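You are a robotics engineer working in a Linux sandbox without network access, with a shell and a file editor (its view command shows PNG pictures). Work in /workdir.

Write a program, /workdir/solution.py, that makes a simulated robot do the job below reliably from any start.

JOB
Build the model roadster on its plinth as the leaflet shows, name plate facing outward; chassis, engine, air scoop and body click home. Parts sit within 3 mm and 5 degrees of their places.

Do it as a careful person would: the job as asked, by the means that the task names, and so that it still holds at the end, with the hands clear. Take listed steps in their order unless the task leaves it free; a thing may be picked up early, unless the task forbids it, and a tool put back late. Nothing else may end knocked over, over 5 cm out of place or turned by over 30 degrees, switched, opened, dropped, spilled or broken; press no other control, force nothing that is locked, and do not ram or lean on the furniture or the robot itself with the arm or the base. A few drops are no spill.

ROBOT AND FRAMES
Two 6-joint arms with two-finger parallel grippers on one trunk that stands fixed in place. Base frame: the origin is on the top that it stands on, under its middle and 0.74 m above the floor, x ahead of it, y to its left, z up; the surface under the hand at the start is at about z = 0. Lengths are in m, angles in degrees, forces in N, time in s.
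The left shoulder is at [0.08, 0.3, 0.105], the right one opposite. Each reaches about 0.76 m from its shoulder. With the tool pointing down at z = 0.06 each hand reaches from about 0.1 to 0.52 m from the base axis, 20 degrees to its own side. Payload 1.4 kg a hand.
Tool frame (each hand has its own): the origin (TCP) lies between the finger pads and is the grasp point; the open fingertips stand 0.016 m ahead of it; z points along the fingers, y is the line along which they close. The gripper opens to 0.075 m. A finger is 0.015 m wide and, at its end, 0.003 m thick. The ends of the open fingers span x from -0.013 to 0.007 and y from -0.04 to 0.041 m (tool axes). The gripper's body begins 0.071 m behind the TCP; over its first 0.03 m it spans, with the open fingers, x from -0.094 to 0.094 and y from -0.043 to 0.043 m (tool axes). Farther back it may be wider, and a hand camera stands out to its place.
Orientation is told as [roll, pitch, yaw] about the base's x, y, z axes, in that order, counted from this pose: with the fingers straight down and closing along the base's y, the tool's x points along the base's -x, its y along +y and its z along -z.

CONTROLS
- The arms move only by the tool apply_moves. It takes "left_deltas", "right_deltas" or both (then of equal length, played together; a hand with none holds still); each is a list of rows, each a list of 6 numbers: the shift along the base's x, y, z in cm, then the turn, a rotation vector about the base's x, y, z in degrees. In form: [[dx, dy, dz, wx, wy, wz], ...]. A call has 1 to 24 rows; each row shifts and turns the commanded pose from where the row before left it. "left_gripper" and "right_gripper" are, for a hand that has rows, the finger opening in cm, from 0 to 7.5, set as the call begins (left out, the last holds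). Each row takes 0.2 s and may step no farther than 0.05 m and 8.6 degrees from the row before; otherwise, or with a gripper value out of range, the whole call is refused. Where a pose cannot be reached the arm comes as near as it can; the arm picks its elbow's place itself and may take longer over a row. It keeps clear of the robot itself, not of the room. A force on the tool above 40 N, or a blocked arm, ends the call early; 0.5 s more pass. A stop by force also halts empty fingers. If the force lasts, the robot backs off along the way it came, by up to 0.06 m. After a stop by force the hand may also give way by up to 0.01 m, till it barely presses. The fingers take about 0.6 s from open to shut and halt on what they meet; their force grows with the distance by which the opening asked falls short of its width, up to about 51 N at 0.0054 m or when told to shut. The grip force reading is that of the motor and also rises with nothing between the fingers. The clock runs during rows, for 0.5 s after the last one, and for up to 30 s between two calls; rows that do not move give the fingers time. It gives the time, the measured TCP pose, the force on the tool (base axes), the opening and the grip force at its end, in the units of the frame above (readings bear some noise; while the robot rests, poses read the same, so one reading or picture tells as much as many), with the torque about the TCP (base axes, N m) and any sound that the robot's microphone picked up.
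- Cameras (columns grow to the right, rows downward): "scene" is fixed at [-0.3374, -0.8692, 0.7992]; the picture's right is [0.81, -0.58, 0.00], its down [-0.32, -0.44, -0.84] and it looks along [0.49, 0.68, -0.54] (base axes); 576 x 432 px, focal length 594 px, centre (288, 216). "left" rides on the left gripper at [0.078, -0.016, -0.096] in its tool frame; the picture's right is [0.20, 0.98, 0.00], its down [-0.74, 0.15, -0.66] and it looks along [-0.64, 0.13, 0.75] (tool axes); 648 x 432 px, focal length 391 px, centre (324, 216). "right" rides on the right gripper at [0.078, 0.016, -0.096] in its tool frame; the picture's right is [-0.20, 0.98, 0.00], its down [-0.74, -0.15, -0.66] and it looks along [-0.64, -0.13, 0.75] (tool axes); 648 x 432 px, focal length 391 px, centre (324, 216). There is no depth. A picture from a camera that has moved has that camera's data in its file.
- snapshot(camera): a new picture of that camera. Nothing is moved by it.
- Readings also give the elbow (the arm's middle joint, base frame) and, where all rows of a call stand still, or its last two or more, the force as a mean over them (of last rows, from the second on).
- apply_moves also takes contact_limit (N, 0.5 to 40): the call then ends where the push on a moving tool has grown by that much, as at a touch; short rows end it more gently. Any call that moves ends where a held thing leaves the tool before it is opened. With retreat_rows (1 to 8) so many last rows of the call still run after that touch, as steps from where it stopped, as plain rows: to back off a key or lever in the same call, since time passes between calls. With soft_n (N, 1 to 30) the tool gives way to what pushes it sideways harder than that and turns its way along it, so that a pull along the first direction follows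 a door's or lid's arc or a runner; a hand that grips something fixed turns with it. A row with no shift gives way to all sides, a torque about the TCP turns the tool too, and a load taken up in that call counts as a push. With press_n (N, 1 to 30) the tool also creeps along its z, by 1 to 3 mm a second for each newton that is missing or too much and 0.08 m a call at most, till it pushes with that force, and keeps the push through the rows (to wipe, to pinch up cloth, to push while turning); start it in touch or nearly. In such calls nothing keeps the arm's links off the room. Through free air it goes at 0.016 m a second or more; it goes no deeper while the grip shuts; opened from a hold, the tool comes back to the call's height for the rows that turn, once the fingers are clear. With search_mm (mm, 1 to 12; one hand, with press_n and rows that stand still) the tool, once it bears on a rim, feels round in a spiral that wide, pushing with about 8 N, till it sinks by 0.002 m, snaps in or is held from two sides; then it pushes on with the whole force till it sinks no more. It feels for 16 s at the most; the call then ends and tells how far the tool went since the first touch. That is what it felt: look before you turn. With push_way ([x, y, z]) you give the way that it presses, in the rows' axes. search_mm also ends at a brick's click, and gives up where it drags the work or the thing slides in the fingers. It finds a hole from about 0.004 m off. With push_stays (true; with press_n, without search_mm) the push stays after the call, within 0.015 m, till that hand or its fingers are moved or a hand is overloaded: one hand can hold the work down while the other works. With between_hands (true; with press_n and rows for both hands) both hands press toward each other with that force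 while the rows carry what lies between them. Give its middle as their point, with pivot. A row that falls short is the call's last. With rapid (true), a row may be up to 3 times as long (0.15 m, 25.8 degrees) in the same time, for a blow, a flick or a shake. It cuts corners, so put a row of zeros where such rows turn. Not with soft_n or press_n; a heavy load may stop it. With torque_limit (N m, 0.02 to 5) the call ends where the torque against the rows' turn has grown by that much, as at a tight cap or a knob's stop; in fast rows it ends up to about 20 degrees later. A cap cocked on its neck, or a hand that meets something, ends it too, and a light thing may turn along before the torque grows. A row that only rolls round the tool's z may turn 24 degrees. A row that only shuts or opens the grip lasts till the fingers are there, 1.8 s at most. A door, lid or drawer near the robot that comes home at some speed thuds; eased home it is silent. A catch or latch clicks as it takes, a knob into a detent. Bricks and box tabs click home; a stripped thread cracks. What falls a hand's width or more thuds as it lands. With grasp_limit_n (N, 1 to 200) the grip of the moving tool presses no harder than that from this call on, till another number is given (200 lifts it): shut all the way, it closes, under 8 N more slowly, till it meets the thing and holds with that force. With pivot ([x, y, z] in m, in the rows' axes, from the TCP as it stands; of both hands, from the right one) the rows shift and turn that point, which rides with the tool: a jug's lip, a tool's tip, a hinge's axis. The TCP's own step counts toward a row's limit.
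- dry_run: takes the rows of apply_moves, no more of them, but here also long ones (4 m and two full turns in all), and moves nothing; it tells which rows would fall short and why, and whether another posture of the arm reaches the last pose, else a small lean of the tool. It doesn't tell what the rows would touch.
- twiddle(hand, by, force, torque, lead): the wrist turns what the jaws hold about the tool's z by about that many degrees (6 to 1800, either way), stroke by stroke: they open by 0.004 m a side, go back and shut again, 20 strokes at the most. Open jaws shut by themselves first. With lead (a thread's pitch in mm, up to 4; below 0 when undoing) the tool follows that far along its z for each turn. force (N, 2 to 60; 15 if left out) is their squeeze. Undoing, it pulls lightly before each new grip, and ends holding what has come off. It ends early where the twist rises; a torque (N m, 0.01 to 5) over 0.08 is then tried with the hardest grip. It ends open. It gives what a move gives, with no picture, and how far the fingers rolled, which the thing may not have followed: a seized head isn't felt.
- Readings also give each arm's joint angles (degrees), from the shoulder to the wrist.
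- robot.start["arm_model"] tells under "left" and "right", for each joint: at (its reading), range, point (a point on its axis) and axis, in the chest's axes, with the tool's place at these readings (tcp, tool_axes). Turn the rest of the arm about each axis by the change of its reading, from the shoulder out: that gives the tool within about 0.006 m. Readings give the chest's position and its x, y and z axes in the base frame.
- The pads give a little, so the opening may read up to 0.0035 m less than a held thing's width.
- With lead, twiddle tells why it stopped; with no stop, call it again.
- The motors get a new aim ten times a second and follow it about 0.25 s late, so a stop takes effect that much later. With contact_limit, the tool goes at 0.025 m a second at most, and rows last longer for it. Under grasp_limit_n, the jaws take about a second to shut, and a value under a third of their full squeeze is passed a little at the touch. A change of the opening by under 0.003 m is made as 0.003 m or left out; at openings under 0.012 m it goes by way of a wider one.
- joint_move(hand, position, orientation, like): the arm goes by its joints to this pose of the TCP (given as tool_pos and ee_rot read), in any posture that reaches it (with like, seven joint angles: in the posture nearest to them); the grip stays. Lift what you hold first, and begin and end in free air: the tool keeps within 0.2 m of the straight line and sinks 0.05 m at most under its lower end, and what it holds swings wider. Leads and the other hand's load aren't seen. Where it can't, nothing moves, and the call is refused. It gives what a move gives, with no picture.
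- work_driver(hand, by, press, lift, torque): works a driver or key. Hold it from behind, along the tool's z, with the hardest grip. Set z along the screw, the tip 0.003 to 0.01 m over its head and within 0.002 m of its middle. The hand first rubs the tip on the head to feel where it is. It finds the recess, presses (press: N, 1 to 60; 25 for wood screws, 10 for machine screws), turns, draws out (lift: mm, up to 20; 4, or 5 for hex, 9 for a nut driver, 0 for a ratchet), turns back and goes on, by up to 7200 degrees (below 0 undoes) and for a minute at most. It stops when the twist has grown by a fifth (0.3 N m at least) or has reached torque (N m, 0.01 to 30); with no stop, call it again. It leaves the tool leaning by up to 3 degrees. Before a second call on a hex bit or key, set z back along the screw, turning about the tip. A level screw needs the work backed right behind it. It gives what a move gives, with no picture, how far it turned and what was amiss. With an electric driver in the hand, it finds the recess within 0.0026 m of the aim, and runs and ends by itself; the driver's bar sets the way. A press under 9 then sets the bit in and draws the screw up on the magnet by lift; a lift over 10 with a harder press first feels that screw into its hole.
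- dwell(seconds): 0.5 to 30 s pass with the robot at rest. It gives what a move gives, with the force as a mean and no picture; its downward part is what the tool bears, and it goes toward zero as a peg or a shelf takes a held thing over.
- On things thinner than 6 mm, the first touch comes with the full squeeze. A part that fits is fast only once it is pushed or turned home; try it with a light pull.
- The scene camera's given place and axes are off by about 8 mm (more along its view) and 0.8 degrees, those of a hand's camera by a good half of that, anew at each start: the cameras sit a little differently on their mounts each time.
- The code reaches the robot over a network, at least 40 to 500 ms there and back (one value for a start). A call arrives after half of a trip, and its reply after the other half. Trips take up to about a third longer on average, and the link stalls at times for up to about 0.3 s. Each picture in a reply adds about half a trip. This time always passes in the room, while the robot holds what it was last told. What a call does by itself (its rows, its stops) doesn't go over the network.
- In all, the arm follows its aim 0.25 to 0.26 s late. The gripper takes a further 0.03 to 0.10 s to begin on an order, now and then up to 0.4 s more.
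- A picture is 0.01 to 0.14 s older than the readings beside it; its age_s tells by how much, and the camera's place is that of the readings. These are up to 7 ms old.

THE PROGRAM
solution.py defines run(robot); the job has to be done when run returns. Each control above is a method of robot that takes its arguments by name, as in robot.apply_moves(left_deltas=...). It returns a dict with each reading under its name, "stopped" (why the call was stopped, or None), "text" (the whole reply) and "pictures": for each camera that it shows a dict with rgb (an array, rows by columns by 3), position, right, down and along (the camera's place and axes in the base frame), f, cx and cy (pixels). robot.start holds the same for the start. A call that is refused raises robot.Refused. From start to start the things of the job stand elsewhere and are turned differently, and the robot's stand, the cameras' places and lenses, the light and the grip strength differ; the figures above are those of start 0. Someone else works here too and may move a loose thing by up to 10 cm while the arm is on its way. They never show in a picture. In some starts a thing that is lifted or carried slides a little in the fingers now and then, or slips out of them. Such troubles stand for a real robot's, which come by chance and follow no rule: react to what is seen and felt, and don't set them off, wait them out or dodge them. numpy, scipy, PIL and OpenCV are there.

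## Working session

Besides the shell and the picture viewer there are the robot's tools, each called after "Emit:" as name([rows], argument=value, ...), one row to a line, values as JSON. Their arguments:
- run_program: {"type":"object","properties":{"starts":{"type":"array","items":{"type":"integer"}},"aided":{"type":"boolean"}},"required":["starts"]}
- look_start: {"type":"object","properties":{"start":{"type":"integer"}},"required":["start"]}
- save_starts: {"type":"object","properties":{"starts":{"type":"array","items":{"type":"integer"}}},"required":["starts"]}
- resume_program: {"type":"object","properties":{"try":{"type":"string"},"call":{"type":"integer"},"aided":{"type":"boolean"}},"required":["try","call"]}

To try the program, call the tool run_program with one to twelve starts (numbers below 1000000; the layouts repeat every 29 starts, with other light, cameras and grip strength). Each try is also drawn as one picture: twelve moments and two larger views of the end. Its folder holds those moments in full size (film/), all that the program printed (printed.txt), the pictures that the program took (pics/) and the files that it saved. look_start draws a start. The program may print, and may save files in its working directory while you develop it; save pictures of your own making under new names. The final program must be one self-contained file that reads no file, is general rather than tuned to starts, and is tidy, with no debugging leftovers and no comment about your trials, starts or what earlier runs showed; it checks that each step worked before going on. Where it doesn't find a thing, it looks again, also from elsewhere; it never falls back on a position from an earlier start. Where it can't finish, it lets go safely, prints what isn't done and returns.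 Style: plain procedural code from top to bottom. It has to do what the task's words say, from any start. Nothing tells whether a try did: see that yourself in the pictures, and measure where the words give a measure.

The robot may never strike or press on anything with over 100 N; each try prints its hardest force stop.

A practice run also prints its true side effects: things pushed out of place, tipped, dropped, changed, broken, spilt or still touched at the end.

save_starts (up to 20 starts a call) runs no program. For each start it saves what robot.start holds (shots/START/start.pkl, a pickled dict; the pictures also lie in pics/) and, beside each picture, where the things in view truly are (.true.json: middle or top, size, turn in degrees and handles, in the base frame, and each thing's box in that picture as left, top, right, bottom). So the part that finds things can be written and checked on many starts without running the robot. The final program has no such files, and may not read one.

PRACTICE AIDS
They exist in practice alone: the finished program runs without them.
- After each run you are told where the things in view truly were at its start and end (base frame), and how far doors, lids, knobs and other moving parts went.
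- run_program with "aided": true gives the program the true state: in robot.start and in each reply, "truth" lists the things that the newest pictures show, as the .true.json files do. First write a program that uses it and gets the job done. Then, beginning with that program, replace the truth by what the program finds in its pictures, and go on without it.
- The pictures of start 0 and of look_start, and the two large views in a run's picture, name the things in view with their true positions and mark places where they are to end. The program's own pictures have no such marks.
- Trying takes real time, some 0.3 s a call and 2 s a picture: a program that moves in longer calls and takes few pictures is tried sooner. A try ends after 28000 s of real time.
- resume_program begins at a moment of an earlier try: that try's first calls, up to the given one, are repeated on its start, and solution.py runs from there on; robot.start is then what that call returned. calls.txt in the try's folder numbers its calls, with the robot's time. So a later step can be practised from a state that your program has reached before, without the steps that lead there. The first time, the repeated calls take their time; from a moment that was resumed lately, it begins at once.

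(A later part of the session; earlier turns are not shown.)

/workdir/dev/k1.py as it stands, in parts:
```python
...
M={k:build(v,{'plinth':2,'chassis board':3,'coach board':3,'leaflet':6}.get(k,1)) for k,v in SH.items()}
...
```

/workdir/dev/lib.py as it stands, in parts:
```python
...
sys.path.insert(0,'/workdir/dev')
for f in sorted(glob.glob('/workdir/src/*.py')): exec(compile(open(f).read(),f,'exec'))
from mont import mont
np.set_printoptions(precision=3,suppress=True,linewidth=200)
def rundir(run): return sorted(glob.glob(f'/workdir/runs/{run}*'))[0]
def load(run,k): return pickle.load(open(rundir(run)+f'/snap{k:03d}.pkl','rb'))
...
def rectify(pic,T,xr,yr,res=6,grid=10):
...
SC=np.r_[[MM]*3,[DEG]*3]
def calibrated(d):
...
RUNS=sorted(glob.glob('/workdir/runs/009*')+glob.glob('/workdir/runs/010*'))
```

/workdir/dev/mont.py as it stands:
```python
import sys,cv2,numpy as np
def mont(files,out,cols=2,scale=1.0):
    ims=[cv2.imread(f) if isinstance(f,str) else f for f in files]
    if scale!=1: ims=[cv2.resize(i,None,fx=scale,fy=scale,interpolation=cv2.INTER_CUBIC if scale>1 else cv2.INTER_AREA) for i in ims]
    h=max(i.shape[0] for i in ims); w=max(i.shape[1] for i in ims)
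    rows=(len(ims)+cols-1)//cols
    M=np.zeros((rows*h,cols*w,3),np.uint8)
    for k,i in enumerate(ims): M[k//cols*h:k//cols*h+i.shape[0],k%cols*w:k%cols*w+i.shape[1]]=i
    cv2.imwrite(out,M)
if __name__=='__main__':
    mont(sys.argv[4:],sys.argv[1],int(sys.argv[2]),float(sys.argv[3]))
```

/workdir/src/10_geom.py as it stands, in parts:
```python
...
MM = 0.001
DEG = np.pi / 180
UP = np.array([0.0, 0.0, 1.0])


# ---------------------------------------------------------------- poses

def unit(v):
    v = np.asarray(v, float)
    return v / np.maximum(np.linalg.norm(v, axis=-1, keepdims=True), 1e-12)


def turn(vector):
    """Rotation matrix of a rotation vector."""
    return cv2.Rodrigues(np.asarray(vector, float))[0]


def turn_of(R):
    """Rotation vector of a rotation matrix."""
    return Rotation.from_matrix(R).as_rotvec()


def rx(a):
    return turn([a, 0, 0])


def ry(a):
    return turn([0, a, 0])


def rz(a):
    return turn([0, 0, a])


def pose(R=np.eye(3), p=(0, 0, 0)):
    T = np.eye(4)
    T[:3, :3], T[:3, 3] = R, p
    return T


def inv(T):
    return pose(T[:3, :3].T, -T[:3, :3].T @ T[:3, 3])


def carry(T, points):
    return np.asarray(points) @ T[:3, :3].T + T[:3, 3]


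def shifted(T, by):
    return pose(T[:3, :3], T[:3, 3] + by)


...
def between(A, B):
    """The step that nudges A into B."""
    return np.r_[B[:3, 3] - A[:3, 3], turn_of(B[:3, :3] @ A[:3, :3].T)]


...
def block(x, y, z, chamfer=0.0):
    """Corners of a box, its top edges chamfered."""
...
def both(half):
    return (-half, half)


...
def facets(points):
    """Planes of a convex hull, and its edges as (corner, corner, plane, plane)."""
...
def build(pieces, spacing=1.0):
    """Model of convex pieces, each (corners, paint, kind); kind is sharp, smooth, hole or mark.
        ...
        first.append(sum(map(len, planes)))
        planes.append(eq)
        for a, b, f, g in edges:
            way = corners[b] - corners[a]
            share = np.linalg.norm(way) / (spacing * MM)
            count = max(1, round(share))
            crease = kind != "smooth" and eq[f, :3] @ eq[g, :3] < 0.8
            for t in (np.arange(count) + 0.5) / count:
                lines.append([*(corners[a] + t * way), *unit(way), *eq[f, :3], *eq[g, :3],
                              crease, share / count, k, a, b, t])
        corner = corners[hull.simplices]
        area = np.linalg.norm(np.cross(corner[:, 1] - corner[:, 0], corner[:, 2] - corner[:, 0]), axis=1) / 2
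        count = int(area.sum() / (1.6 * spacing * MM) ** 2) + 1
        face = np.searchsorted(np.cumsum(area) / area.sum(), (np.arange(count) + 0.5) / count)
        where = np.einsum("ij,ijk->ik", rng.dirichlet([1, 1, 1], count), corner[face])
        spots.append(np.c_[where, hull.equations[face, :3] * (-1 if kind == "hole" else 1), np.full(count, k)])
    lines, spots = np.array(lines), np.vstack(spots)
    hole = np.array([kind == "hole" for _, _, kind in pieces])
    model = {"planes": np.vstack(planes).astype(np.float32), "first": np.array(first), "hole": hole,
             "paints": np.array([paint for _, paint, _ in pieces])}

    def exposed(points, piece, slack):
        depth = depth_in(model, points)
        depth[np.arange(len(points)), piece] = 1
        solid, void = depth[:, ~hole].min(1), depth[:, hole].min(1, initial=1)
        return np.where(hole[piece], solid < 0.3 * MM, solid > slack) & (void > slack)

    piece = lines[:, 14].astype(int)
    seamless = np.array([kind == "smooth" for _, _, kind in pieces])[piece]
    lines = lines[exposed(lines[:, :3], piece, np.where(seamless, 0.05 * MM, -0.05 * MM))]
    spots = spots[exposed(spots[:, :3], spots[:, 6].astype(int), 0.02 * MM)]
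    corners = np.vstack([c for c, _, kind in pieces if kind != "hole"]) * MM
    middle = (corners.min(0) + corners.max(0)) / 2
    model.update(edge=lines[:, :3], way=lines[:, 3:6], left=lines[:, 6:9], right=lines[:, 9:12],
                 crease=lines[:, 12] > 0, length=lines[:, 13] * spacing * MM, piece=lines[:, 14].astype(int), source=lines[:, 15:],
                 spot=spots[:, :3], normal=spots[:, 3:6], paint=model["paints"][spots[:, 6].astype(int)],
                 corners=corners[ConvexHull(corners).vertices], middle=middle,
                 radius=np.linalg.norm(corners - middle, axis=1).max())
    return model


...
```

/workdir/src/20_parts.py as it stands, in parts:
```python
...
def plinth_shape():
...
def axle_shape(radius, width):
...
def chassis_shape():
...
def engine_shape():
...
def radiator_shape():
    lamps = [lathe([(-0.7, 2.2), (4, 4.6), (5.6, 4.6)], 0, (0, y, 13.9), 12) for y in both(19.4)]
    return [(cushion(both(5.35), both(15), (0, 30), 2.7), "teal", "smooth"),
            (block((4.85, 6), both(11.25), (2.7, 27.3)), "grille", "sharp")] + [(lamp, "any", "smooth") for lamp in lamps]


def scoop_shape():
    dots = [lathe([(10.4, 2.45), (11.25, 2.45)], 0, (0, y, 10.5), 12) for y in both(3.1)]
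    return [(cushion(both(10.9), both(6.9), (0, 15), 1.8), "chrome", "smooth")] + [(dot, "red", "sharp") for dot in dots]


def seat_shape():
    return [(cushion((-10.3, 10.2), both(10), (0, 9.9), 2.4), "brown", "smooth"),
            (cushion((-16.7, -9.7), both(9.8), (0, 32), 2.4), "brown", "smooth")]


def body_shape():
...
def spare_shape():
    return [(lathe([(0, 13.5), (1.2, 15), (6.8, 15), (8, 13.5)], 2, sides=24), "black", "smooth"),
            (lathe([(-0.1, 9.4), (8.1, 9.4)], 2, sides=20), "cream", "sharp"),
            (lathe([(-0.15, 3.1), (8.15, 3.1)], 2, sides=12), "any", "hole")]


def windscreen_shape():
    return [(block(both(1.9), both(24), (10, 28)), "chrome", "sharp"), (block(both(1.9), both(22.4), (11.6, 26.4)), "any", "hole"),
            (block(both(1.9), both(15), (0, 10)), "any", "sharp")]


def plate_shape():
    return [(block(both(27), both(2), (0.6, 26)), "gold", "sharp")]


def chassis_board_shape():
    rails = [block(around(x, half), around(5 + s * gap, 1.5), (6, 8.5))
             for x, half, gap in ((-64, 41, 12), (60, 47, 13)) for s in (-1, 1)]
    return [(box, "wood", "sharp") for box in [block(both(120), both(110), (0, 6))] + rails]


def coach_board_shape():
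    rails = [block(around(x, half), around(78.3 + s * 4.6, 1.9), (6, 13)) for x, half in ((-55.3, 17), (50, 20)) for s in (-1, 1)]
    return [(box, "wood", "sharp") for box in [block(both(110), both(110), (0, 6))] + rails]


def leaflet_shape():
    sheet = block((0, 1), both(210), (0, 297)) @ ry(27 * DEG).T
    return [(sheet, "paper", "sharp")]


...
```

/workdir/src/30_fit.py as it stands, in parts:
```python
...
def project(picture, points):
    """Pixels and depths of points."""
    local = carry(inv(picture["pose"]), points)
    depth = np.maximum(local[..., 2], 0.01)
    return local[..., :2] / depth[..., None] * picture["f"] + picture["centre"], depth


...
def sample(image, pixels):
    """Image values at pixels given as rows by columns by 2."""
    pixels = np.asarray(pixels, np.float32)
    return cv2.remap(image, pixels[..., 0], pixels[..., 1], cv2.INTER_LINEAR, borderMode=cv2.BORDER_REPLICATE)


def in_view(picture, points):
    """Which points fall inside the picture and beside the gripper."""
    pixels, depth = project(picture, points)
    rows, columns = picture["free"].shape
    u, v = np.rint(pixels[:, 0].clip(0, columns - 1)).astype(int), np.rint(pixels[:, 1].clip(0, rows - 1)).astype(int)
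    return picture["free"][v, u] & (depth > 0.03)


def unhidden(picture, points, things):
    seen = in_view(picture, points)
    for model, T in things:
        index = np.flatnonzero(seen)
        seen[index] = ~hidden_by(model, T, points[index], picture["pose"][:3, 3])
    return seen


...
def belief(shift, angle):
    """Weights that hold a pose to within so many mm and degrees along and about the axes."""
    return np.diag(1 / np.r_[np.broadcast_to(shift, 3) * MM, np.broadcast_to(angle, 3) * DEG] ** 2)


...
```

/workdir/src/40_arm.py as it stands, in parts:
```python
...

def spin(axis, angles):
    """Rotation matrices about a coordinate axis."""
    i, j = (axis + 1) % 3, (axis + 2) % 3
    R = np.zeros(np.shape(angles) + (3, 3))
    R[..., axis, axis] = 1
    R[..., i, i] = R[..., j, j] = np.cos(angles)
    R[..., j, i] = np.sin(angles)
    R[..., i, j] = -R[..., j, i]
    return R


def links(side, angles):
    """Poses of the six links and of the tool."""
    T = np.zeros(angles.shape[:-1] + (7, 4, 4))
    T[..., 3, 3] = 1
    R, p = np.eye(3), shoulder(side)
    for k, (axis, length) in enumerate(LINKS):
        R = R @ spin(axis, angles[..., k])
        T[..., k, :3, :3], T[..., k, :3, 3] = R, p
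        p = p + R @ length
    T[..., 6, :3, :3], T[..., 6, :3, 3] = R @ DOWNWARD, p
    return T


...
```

View /tmp/v.png

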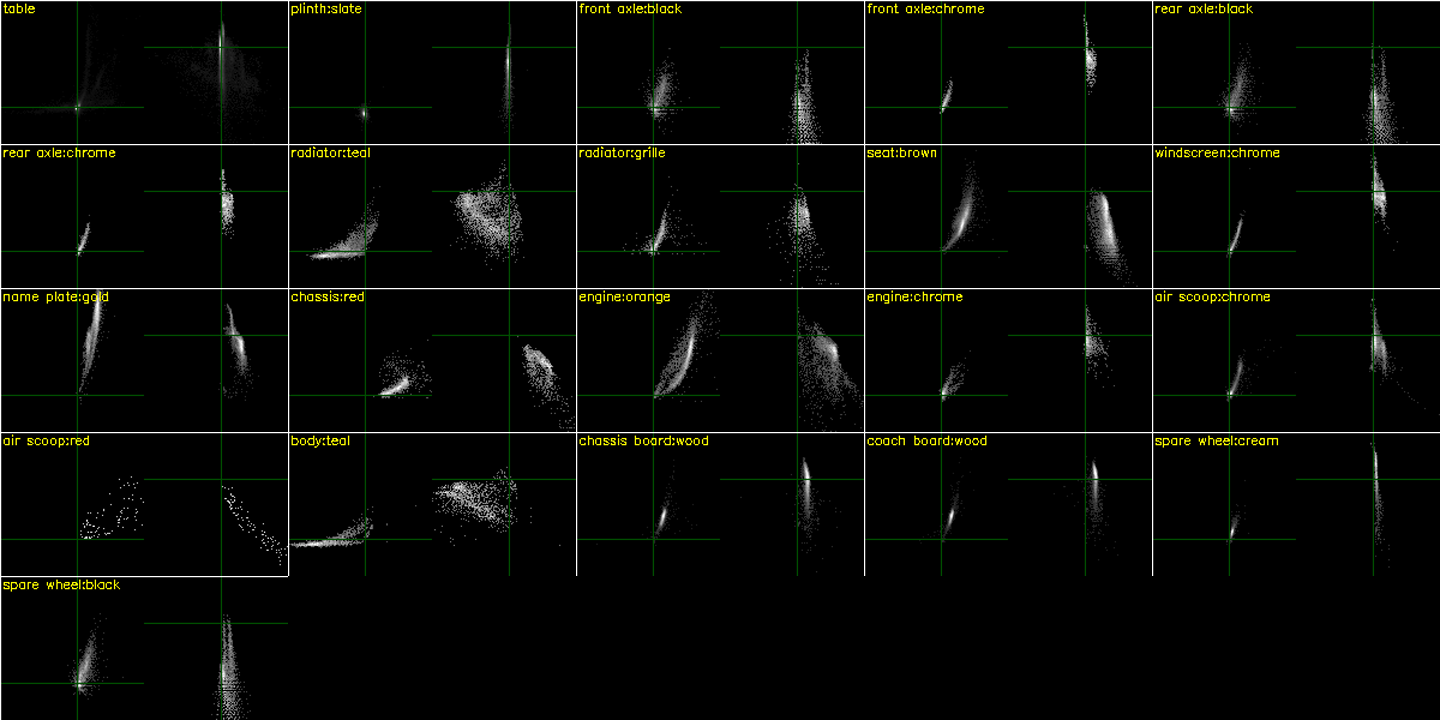

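```bash
cd /workdir/dev && cat >> lib.py <<'E'
def leaflet_pose(t):
    R=rz((t['yaw']+90)*DEG);return pose(R,np.array([*t['centre'][:2],0])-R@[.0965,0,0])
E
cat > k3.py <<'E'
from k1 import *
out=pickle.load(open('colours.pkl','rb'));W={(d,h):w for n,d,h,c,w in out}
ims=[]
for d in RUNS:
    arms,tr,pics,marks,G=calibrated(d)
    T=G@leaflet_pose([t for t in tr if t['kind']=='leaflet'][0]);m=M['leaflet']
    T2,s,_=fit([(m,np.eye(4))],T,pics,[],belief((10,10,.5),(.1,2,2)),T,(6,3,1.5),300)
    print(d[-8:],T[:2,3],(between(T,T2)/SC).round(1),round(s,2),end=' ')
    S=T2@pose(ry(27*DEG)@np.array([[0,0,-1],[-1,0,0],[0,1,0.]]))
    for h in arms:
        P=carry(S,np.c_[np.linspace(-.2,.2,100),np.full(100,.004),np.zeros(100)]);c=[]
        for p in pics:
            ok=in_view(p,P)
            if p['cam']==h and ok.any(): c.append(sample(p['rgb'],project(p,P[ok])[0][None])[0])
        l=np.log((np.vstack(c)+6.)/(W[d,h]+6));f=np.c_[l[:,0]-l[:,1],l[:,1]-l[:,2],l[:,1]];print(np.median(f,0),np.percentile(f[:,2],[10,90]).round(2),end=' ')
    print()
    if len(ims)<4: ims+=[rectify(pics[k],S,(-240,240),(-30,200),1.5,30) for k in(7,15)]
mont(ims,'/tmp/v.png',2)
E
OMP_NUM_THREADS=1 python k3.py
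```

```text
9_start1 [0.384 0.127] [ 0.5  0.6  2.3 -0.1  1.7 -0.1] 0.77 [0.033 0.027 0.435] [0.02 0.56] [0.049 0.031 0.239] [0.09 0.33] 
0_start0 [ 0.475 -0.023] [ 2.5 -0.6  1.4  0.  -0.3  0. ] 0.83 [0.041 0.037 0.342] [0.11 0.45] [0.046 0.03  0.259] [0.13 0.36] 
_start12 [0.457 0.007] [1.4 0.4 2.  0.  0.5 0.3] 0.75 [0.053 0.023 0.295] [-0.03  0.37] [0.048 0.034 0.227] [0.01 0.34] 
_start17 [0.425 0.063] [ 1.7  0.2  1.6 -0.   1.3 -0.2] 0.79 [0.034 0.028 0.384] [0.13 0.46] [0.056 0.03  0.289] [-0.04  0.36] 
_start19 [ 0.452 -0.138] [ 2.5 -0.7  1.6 -0.1 -0.2  0. ] 0.77 [0.044 0.021 0.373] [0.3  0.46] [0.054 0.039 0.329] [0.07 0.41] 
0_start2 [0.472 0.098] [ 2.8  0.1  1.4 -0.   0.5  0.3] 0.7 [0.049 0.037 0.395] [0.09 0.48] [0.054 0.045 0.336] [0.18 0.51] 
0_start4 [0.527 0.075] [ 4.4 -0.3  1.1  0.  -1.1  0.4] 0.79 [0.057 0.041 0.278] [0.18 0.35] [0.056 0.027 0.288] [0.21 0.41] 
```

View /tmp/v.png

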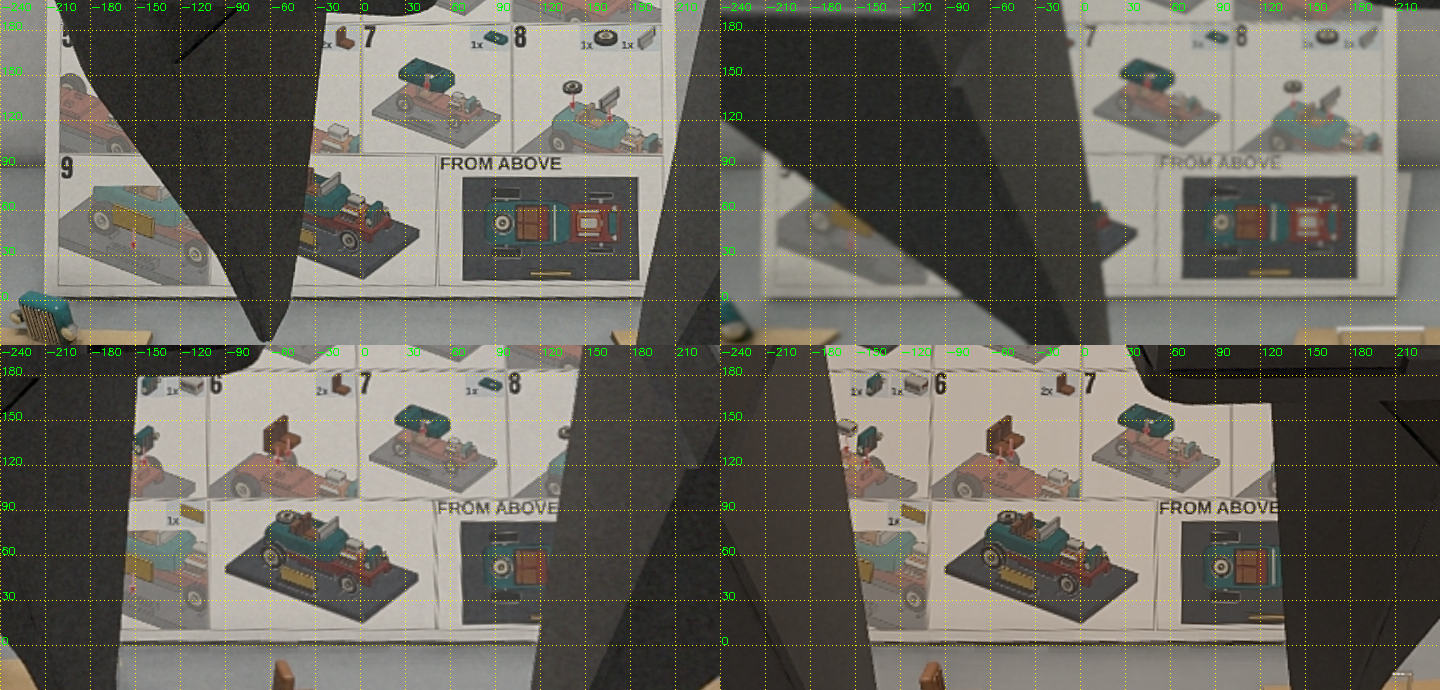

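```bash
cd /workdir && python - <<'E'
s=open('src/10_geom.py').read()
s=s.replace("""                lines.append([*(corners[a] + t * way), *unit(way), *eq[f, :3], *eq[g, :3],
                              crease, share / count, k, a, b, t])""","""                lines.append([*(corners[a] + t * way), *unit(way), *eq[f, :3], *eq[g, :3], crease, share / count, k])""")
s=s.replace(""", source=lines[:, 15:],""",",")
s=s.replace("""    spots = spots[exposed(spots[:, :3], spots[:, 6].astype(int), 0.02 * MM)]
""","""    spots = rng.permutation(spots[exposed(spots[:, :3], spots[:, 6].astype(int), 0.02 * MM)])
""")
s=s.replace("""             "paints": np.array([paint for _, paint, _ in pieces])}""","""             "paints": np.array([list(PAINTS).index(paint) for _, paint, _ in pieces]),
             "solids": [corners * MM for corners, _, kind in pieces if kind != "hole"]}""")
s=s.replace("""    corners = np.vstack([c for c, _, kind in pieces if kind != "hole"]) * MM
""","""    corners = np.vstack(model["solids"])
""")
s=s.replace("""UP = np.array([0.0, 0.0, 1.0])
""","""UP = np.array([0.0, 0.0, 1.0])

# Paints against the table's grey, in logarithms: a run of (red/green, green/blue), its spread, a range of lightness.
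PAINTS = {"table": ([(0, 0)], 0.015, (-0.9, 0.4)),
          "wood": ([(0.2, 0.28), (0.26, 0.44)], 0.025, (-0.6, 0.35)),
          "slate": ([(-0.01, -0.07), (-0.012, -0.095)], 0.015, (-1.4, -0.05)),
          "paper": ([(0.048, 0.032)], 0.015, (0, 0.6)),
          "red": ([(0.35, 0.02), (0.75, 0.13), (0.95, 0.27)], 0.05, (-1.8, -0.35)),
          "orange": ([(0.4, 0.15), (0.68, 0.45), (0.85, 0.95)], 0.06, (-1.2, 0.1)),
          "brown": ([(0.33, 0.2), (0.47, 0.42), (0.56, 0.7)], 0.045, (-1.7, -0.35)),
          "gold": ([(0.3, 0.7), (0.42, 1.1), (0.45, 1.5)], 0.06, (-0.8, 0.5)),
          "teal": ([(-0.15, 0), (-0.6, -0.03), (-1.5, -0.08)], 0.06, (-1.4, 0)),
          "black": ([(0.02, 0), (0.15, 0.12)], 0.05, (-2.7, -1.15)),
          "cream": ([(0.06, 0.09), (0.08, 0.14), (0.16, 0.24)], 0.025, (-0.7, 0.8)),
          "chrome": ([(0.02, 0.015), (0.12, 0.13)], 0.03, (-0.9, 0.9)),
          "grille": ([(0.02, 0), (0.2, 0.3)], 0.07, (-2.2, -0.2)),
          "dark": ([(0, 0), (0.6, 0.3)], 0.3, (-2.8, -1.4)),
          "any": ([(0, 0)], 9, (-3, 1))}
""")
open('src/10_geom.py','w').write(s)
E
cat > src/55_colour.py <<'E'


# ---------------------------------------------------------------- colours

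HUES = (np.arange(-1.6, 1.3, 0.0125), np.arange(-0.35, 1.6, 0.0125), np.arange(-2.8, 1, 0.15))
LOGS = np.log(np.arange(256) + 6.0).astype(np.float32)
ANY = list(PAINTS).index("any")


def paint_tables():
    """For each paint the log likelihood of each colour, in twentieths."""
    a, b, light = np.meshgrid(*[h.astype(np.float32) for h in HUES], indexing="ij", sparse=True)
    tables = []
    for run, spread, (low, high) in PAINTS.values():
        run = np.array(run, np.float32)
        line = np.vstack([run] + [np.linspace(p, q, 30) for p, q in zip(run, run[1:])])
        off = ((a - line[:, 0]) ** 2 + (b - line[:, 1]) ** 2).min(2, keepdims=True)
        variance = spread ** 2 + (0.008 * np.exp(-light)) ** 2
        area = 2 * np.pi * variance + np.linalg.norm(np.diff(run, axis=0), axis=1).sum() * np.sqrt(2 * np.pi * variance)
        shade = np.exp(-0.5 * ((light - light.clip(low, high)) / 0.2) ** 2) / (high - low + 0.5)
        tables.append((20 * np.log((1 + off / variance / 8) ** -5 / area * shade + 0.05)).clip(-127, 127).astype(np.int8).ravel())
    return np.array(tables)


LIKELY = paint_tables()


def hues(rgb):
    logs = LOGS[rgb]
    return np.stack([logs[..., 0] - logs[..., 1], logs[..., 1] - logs[..., 2], logs[..., 1]], -1)


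def find_grey(arm, pictures):
    """Find how this camera shows the table: the commonest colour on it."""
    points = np.mgrid[0.08:0.6:0.008, -0.55:0.55:0.008, :1].reshape(3, -1).T
    seen = np.vstack([hues(cv2.blur(p["rgb"], (5, 5))[pixel_of(p, points[in_view(p, points)])]) for p in pictures])
    counts, a, b = np.histogram2d(seen[:, 0], seen[:, 1], 80, [(-0.2, 0.2)] * 2)
    i, j = np.unravel_index(cv2.GaussianBlur(counts, (0, 0), 2).argmax(), counts.shape)
    arm["grey"] = np.median(seen[np.hypot(seen[:, 0] - a[i], seen[:, 1] - b[j]) < 0.03], 0)


def colour_codes(picture):
    """For each pixel its place in the paint tables."""
    if "codes" not in picture:
        relative = hues(cv2.GaussianBlur(picture["rgb"], (0, 0), 0.9)) - picture["arm"]["grey"]
        index = [np.rint((relative[..., k] - h[0]) / (h[1] - h[0])).astype(np.int32) for k, h in enumerate(HUES)]
        picture["codes"] = np.ravel_multi_index(index, [len(h) for h in HUES], mode="clip").astype(np.int32)
    return picture["codes"]


def fill(image, picture, corners, value):
    """Paint the outline of a convex shape."""
    pixels, depth = project(picture, corners)
    if depth.min() <= 0.02:
        ends = corners[depth > 0.02, None], corners[None, depth <= 0.02]
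        far, near = (carry(inv(picture["pose"]), end)[..., 2:] for end in ends)
        cuts = ends[0] + (ends[1] - ends[0]) * (far - 0.02) / (far - near)
        pixels = project(picture, np.vstack([ends[0][:, 0], cuts.reshape(-1, 3)]))[0]
    if len(pixels):
        cv2.fillConvexPoly(image, cv2.convexHull(np.rint(pixels).astype(np.int32)), value)


def backdrop(picture, things):
    """The picture with what it would show of the table and these things alone; ANY marks what tells nothing."""
    labels = np.full(picture["free"].shape, ANY, np.uint8)
    fill(labels, picture, block((20, 680), both(600), (0, 0)) * MM, 0)
    floors = [thing for thing in things if thing["kind"] in FLOORS]
    for thing in floors:
        for corners in thing["model"]["solids"]:
            fill(labels, picture, carry(thing["pose"], corners), int(thing["model"]["paints"][0]))
    rims = cv2.morphologyEx(labels, cv2.MORPH_GRADIENT, np.ones((5, 5), np.uint8)) > 0
    covered = np.zeros_like(labels)
    for thing in things:
        for corners in thing["model"]["solids"] * (thing["kind"] not in FLOORS):
            fill(covered, picture, carry(thing["pose"], corners), 1)
    telling = picture["free"] & (labels != ANY) & (cv2.dilate(covered, np.ones((5, 5), np.uint8)) == 0)
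    codes = colour_codes(picture)
    usual = LIKELY[labels, codes]
    usual[rims] = LIKELY[:3, codes[rims]].max(0)
    return dict(picture, usual=usual, telling=telling)


def evidence(view, points, paints):
    """From -1 to 1, how much better the paints explain the colours at these points than the backdrop does."""
    at = pixel_of(view, points)
    gain = LIKELY[paints, view["codes"][at]].astype(np.int16) - view["usual"][at]
    telling = view["telling"][at]
    return gain.clip(-50, 50) / np.float32(50) * (telling & (paints != ANY)), telling


def colour_scores(model, poses, views, count=120):
    """For many poses the evidence of the model's paints, and how many whole views of it that rests on."""
    index = np.flatnonzero(model["paint"] != ANY)[:count]
    R, p = poses[:, :3, :3].astype(np.float32), poses[:, None, :3, 3].astype(np.float32)
    points = model["spot"][index].astype(np.float32) @ R.transpose(0, 2, 1) + p
    normals = model["normal"][index].astype(np.float32) @ R.transpose(0, 2, 1)
    total, shown = np.zeros(len(poses)), np.zeros(len(poses))
    for view in views:
        to_eye = unit(view["pose"][:3, 3] - carry_each(poses, model["middle"])).astype(np.float32)
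        facing = np.maximum(normals @ to_eye[:, :, None], 0)[..., 0] * (4 / len(index))
        gain, telling = evidence(view, points, model["paint"][index])
        total += (gain * facing).sum(1)
        shown += (telling * facing).sum(1)
    return total, shown
E
python - <<'E'
s=open('/workdir/src/30_fit.py').read()
a=s.index('def in_view');b=s.index('def unhidden')
s=s[:a]+'''def pixel_of(picture, points):
    """Rows and columns of points, held within the picture."""
    pixels = project(picture, points)[0] + 0.5
    rows, columns = picture["free"].shape
    return pixels[..., 1].clip(0, rows - 1).astype(np.int32), pixels[..., 0].clip(0, columns - 1).astype(np.int32)


def in_view(picture, points):
    """Which points fall inside the picture and beside the gripper."""
    return picture["free"][pixel_of(picture, points)]


'''+s[b:]
s=s.replace("""    depth = np.maximum(local[..., 2], 0.01)
""","""    depth = np.maximum(local[..., 2], 0.001)
""")
open('/workdir/src/30_fit.py','w').write(s)
s=open('/workdir/src/10_geom.py').read()
s=s.replace('''def shifted(T, by):''','''def carry_each(poses, points):
    """Points carried by each of many poses."""
    moved = np.asarray(points) @ poses[..., :3, :3].swapaxes(-1, -2)
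    return moved + (poses[..., :3, 3] if np.ndim(points) == 1 else poses[..., None, :3, 3])


def shifted(T, by):''')
s=s.replace('''    T = np.eye(4)
    T[:3, :3], T[:3, 3] = R, p
    return T


def inv(T):
    return pose(T[:3, :3].T, -T[:3, :3].T @ T[:3, 3])
''','''    T = np.zeros(np.broadcast_shapes(np.shape(R)[:-2], np.shape(p)[:-1]) + (4, 4))
    T[..., :3, :3], T[..., :3, 3], T[..., 3, 3] = R, p, 1
    return T


def inv(T):
    return np.linalg.inv(T)
''')
s=s.replace('''    return pose(T[:3, :3], T[:3, 3] + by)''','''    return pose(T[..., :3, :3], T[..., :3, 3] + by)''')
open('/workdir/src/10_geom.py','w').write(s)
E
cat src/20_parts.py | grep -n "def \|^#" | head -30; grep -n "socket\|under" -i dev/m_small.py | head
```

```text
3:# ---------------------------------------------------------------- the kit (x forward, z up, origin under the socket)
5:def plinth_shape():
14:def axle_shape(radius, width):
24:def chassis_shape():
33:def engine_shape():
43:def radiator_shape():
49:def scoop_shape():
54:def seat_shape():
59:def body_shape():
69:def spare_shape():
75:def windscreen_shape():
80:def plate_shape():
84:def chassis_board_shape():
90:def coach_board_shape():
95:def leaflet_shape():
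100:def finger_shape(s):
```

```bash
cd /workdir && python - <<'E'
s=open('src/20_parts.py').read()
s=s.replace('''    sheet = block((0, 1), both(210), (0, 297)) @ ry(27 * DEG).T
    return [(sheet, "paper", "sharp")]
''','''    lean = ry(27 * DEG).T
    stand = np.vstack([block((1, 2), both(210), (0, 297)) @ lean, block((192, 193), both(210), (0, 1))])
    return [(block((0, 1), both(210), (0, 110)) @ lean, "paper", "smooth"), (stand, "any", "smooth"),
            (block((-0.2, 0), (-185, -67), (13, 82)) @ lean, "any", "sharp")]
''')
s+='''

def resting_ways(model):
    """Turns that lay the model on each of the faces it can rest on, the upright one first."""
    planes = facets(model["corners"])[0]
    reach = model["corners"] - model["weight"]
    ways = []
    for normal in sorted(planes[:, :3], key=lambda n: n[2]):
        R = Rotation.align_vectors([-UP], [normal])[0].as_matrix()
        tipped = spin(2, np.arange(12) * 30 * DEG) @ (np.sin(6 * DEG), 0, -np.cos(6 * DEG)) @ R
        steady = (reach @ tipped.T).max(0).min() > (reach @ normal).max()
        if steady and all((model["alike"][:, :3, :3] @ normal @ -way[2]).max() < 0.95 for way in ways):
            ways.append(R)
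    return np.array(ways)


def kit_item(shape, spacing=1.0, half_turns=(), round_axis=None):
    """Model of a thing. It looks the same after half a turn about the given axes, and after any about its round axis."""
    model = build(shape, spacing)
    turns = np.array([np.eye(3)] + [spin(axis, np.pi) for axis in half_turns])
    if round_axis is not None:
        turns = (turns[:, None] @ spin(round_axis, np.arange(24) * 15 * DEG)).reshape(-1, 3, 3)
    model["alike"] = pose(turns, model["middle"] - turns @ model["middle"])
    model["round"], model["weight"] = round_axis, model["spot"].mean(0)
    model["feet"] = np.vstack([model["corners"][:: 1 + len(model["corners"]) // 100], model["spot"][:120]])
    model["rests"] = resting_ways(model)
    return model


KIT = {"plinth": kit_item(plinth_shape(), 2), "leaflet": kit_item(leaflet_shape(), 5),
       "chassis board": kit_item(chassis_board_shape(), 3), "coach board": kit_item(coach_board_shape(), 3),
       "chassis": kit_item(chassis_shape(), 1.3), "body": kit_item(body_shape(), 1.2),
       "rear axle": kit_item(axle_shape(19, 14), 1, [2], 1), "front axle": kit_item(axle_shape(16, 8), 1, [2], 1),
       "engine": kit_item(engine_shape(), 0.8), "radiator": kit_item(radiator_shape(), 0.8),
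       "name plate": kit_item(plate_shape()), "spare wheel": kit_item(spare_shape(), 0.8, [0], 2),
       "seat": kit_item(seat_shape(), 0.8), "windscreen": kit_item(windscreen_shape(), 1, [2]),
       "air scoop": kit_item(scoop_shape(), 0.6)}
FLOORS = ("chassis board", "coach board", "plinth")
RACKS = {"windscreen": pose(rz(-90 * DEG), np.array([-55.5, 78.3, 6]) * MM),
         "name plate": pose(p=np.array([49.7, 78.3, 6]) * MM), "spare wheel": pose(p=np.array([65, 5, 10.5]) * MM)}
'''
open('src/20_parts.py','w').write(s)
a=open('src/40_arm.py').read()
i=a.index('def spin');j=a.index('def links')
sp=a[i:j];open('src/40_arm.py','w').write(a[:i]+a[j:])
g=open('src/10_geom.py').read()
i=g.index('def rx(');j=g.index('def pose(')
g=g[:i]+sp+g[j:]
import re
def fix(t): return re.sub(r'\br([xyz])\(',lambda m:'spin(%d, '%'xyz'.index(m.group(1)),t)
open('src/10_geom.py','w').write(g)
import glob
for f in glob.glob('src/*.py'):
    t=fix(open(f).read());open(f,'w').write(t)
l=open('dev/lib.py').read()
l=l.replace("from mont import mont","from mont import mont\nrx=lambda a:spin(0,a);ry=lambda a:spin(1,a);rz=lambda a:spin(2,a)")
open('dev/lib.py','w').write(l)
E
cd dev; OMP_NUM_THREADS=1 python - <<'E'
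import time;t=time.time()
from lib import *
print(time.time()-t)
for k,m in KIT.items(): print(k,len(m['spot']),len(m['edge']),len(m['planes']),(m['weight']/MM).round(1),[tuple((-r[2]).round(2).tolist()) for r in m['rests']])
E
```

```text
1.9791219234466553
plinth 7708 1742 76 [-1.  -8.4  9.2] [(-0.0, -0.0, -1.0), (0.0, 1.0, -0.0), (-0.0, -1.0, -0.0), (0.0, -0.0, 1.0)]
leaflet 5789 1056 20 [109.3   2.6  97. ] [(0.0, -0.0, -1.0), (0.0, 1.0, -0.0), (-0.0, -1.0, -0.0), (0.98, -0.0, 0.21), (-0.9, -0.0, 0.44)]
chassis board 4908 1116 30 [-2.6  1.4  3.1] [(-0.0, -0.0, -1.0), (0.0, 0.03, 1.0)]
coach board 4528 832 30 [-2.7  2.8  3.2] [(-0.0, -0.0, -1.0), (-0.0, -0.04, 1.0)]
chassis 6397 2824 92 [-0.6  0.1 10.3] [(-0.0, -0.0, -1.0), (-0.0, -1.0, -0.0), (0.0, 1.0, -0.0), (0.03, -0.0, 1.0)]
body 6928 2044 84 [-3.7 -0.2 12.8] [(-0.0, -0.0, -1.0), (-0.0, -1.0, -0.0), (0.0, 1.0, -0.0), (1.0, -0.0, -0.0), (0.07, 0.12, 0.99)]
rear axle 3376 2768 206 [ 0.1  0.1 -0. ] [(-0.0, -0.0, -1.0), (0.0, 1.0, -0.02)]
front axle 2204 2208 206 [-0.  -0.   0.1] [(-0.0, -0.0, -1.0), (0.0, 1.0, -0.02)]
engine 2861 1424 62 [ 0.1 -0.1  9. ] [(-0.0, -0.0, -1.0), (0.55, 0.81, -0.19), (0.55, -0.81, -0.19), (0.91, -0.42, -0.0), (0.91, 0.42, -0.0), (-1.0, -0.0, -0.0), (1.0, -0.0, -0.0), (-0.0, -1.0, 0.09), (0.0, 1.0, 0.09), (-0.44, -0.0, 0.9), (0.44, -0.0, 0.9), (-0.0, -0.42, 0.91), (0.0, 0.42, 0.91), (0.0, -0.0, 1.0)]
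radiator 1989 1540 136 [ 0.7 -0.1 14.9] [(-0.0, -0.0, -1.0), (0.0, 0.76, -0.66), (-0.0, -0.76, -0.66), (1.0, -0.0, -0.0), (-1.0, -0.0, -0.0), (0.0, 0.82, 0.58), (-0.0, -0.82, 0.58), (0.0, -0.0, 1.0)]
name plate 1320 332 6 [-0.   0.  13.3] [(-0.0, -0.0, -1.0), (-0.0, -1.0, -0.0), (1.0, -0.0, -0.0), (-1.0, -0.0, -0.0), (0.0, 1.0, -0.0), (0.0, -0.0, 1.0)]
spare wheel 1342 1024 110 [ 0.1 -0.   4. ] [(-0.0, -0.0, -1.0), (0.71, 0.71, -0.0)]
seat 1744 1528 156 [-7.1 -0.  11.5] [(-0.0, -0.0, -1.0), (-1.0, -0.0, -0.0), (0.0, 1.0, -0.0), (-0.0, -1.0, -0.0), (0.74, -0.0, 0.67)]
windscreen 1318 712 18 [ 0.   0.7 15.8] [(-0.0, -0.0, -1.0), (-0.0, -0.74, -0.67), (-0.0, -1.0, -0.0), (-1.0, -0.0, -0.0), (0.0, -0.0, 1.0)]
air scoop 1620 1050 106 [-0.  -0.   7.5] [(-0.0, -0.0, -1.0), (1.0, -0.0, -0.06), (-1.0, -0.0, -0.0), (-0.0, -1.0, -0.0), (0.0, 1.0, -0.0), (0.87, -0.0, 0.49), (0.0, -0.0, 1.0)]
```

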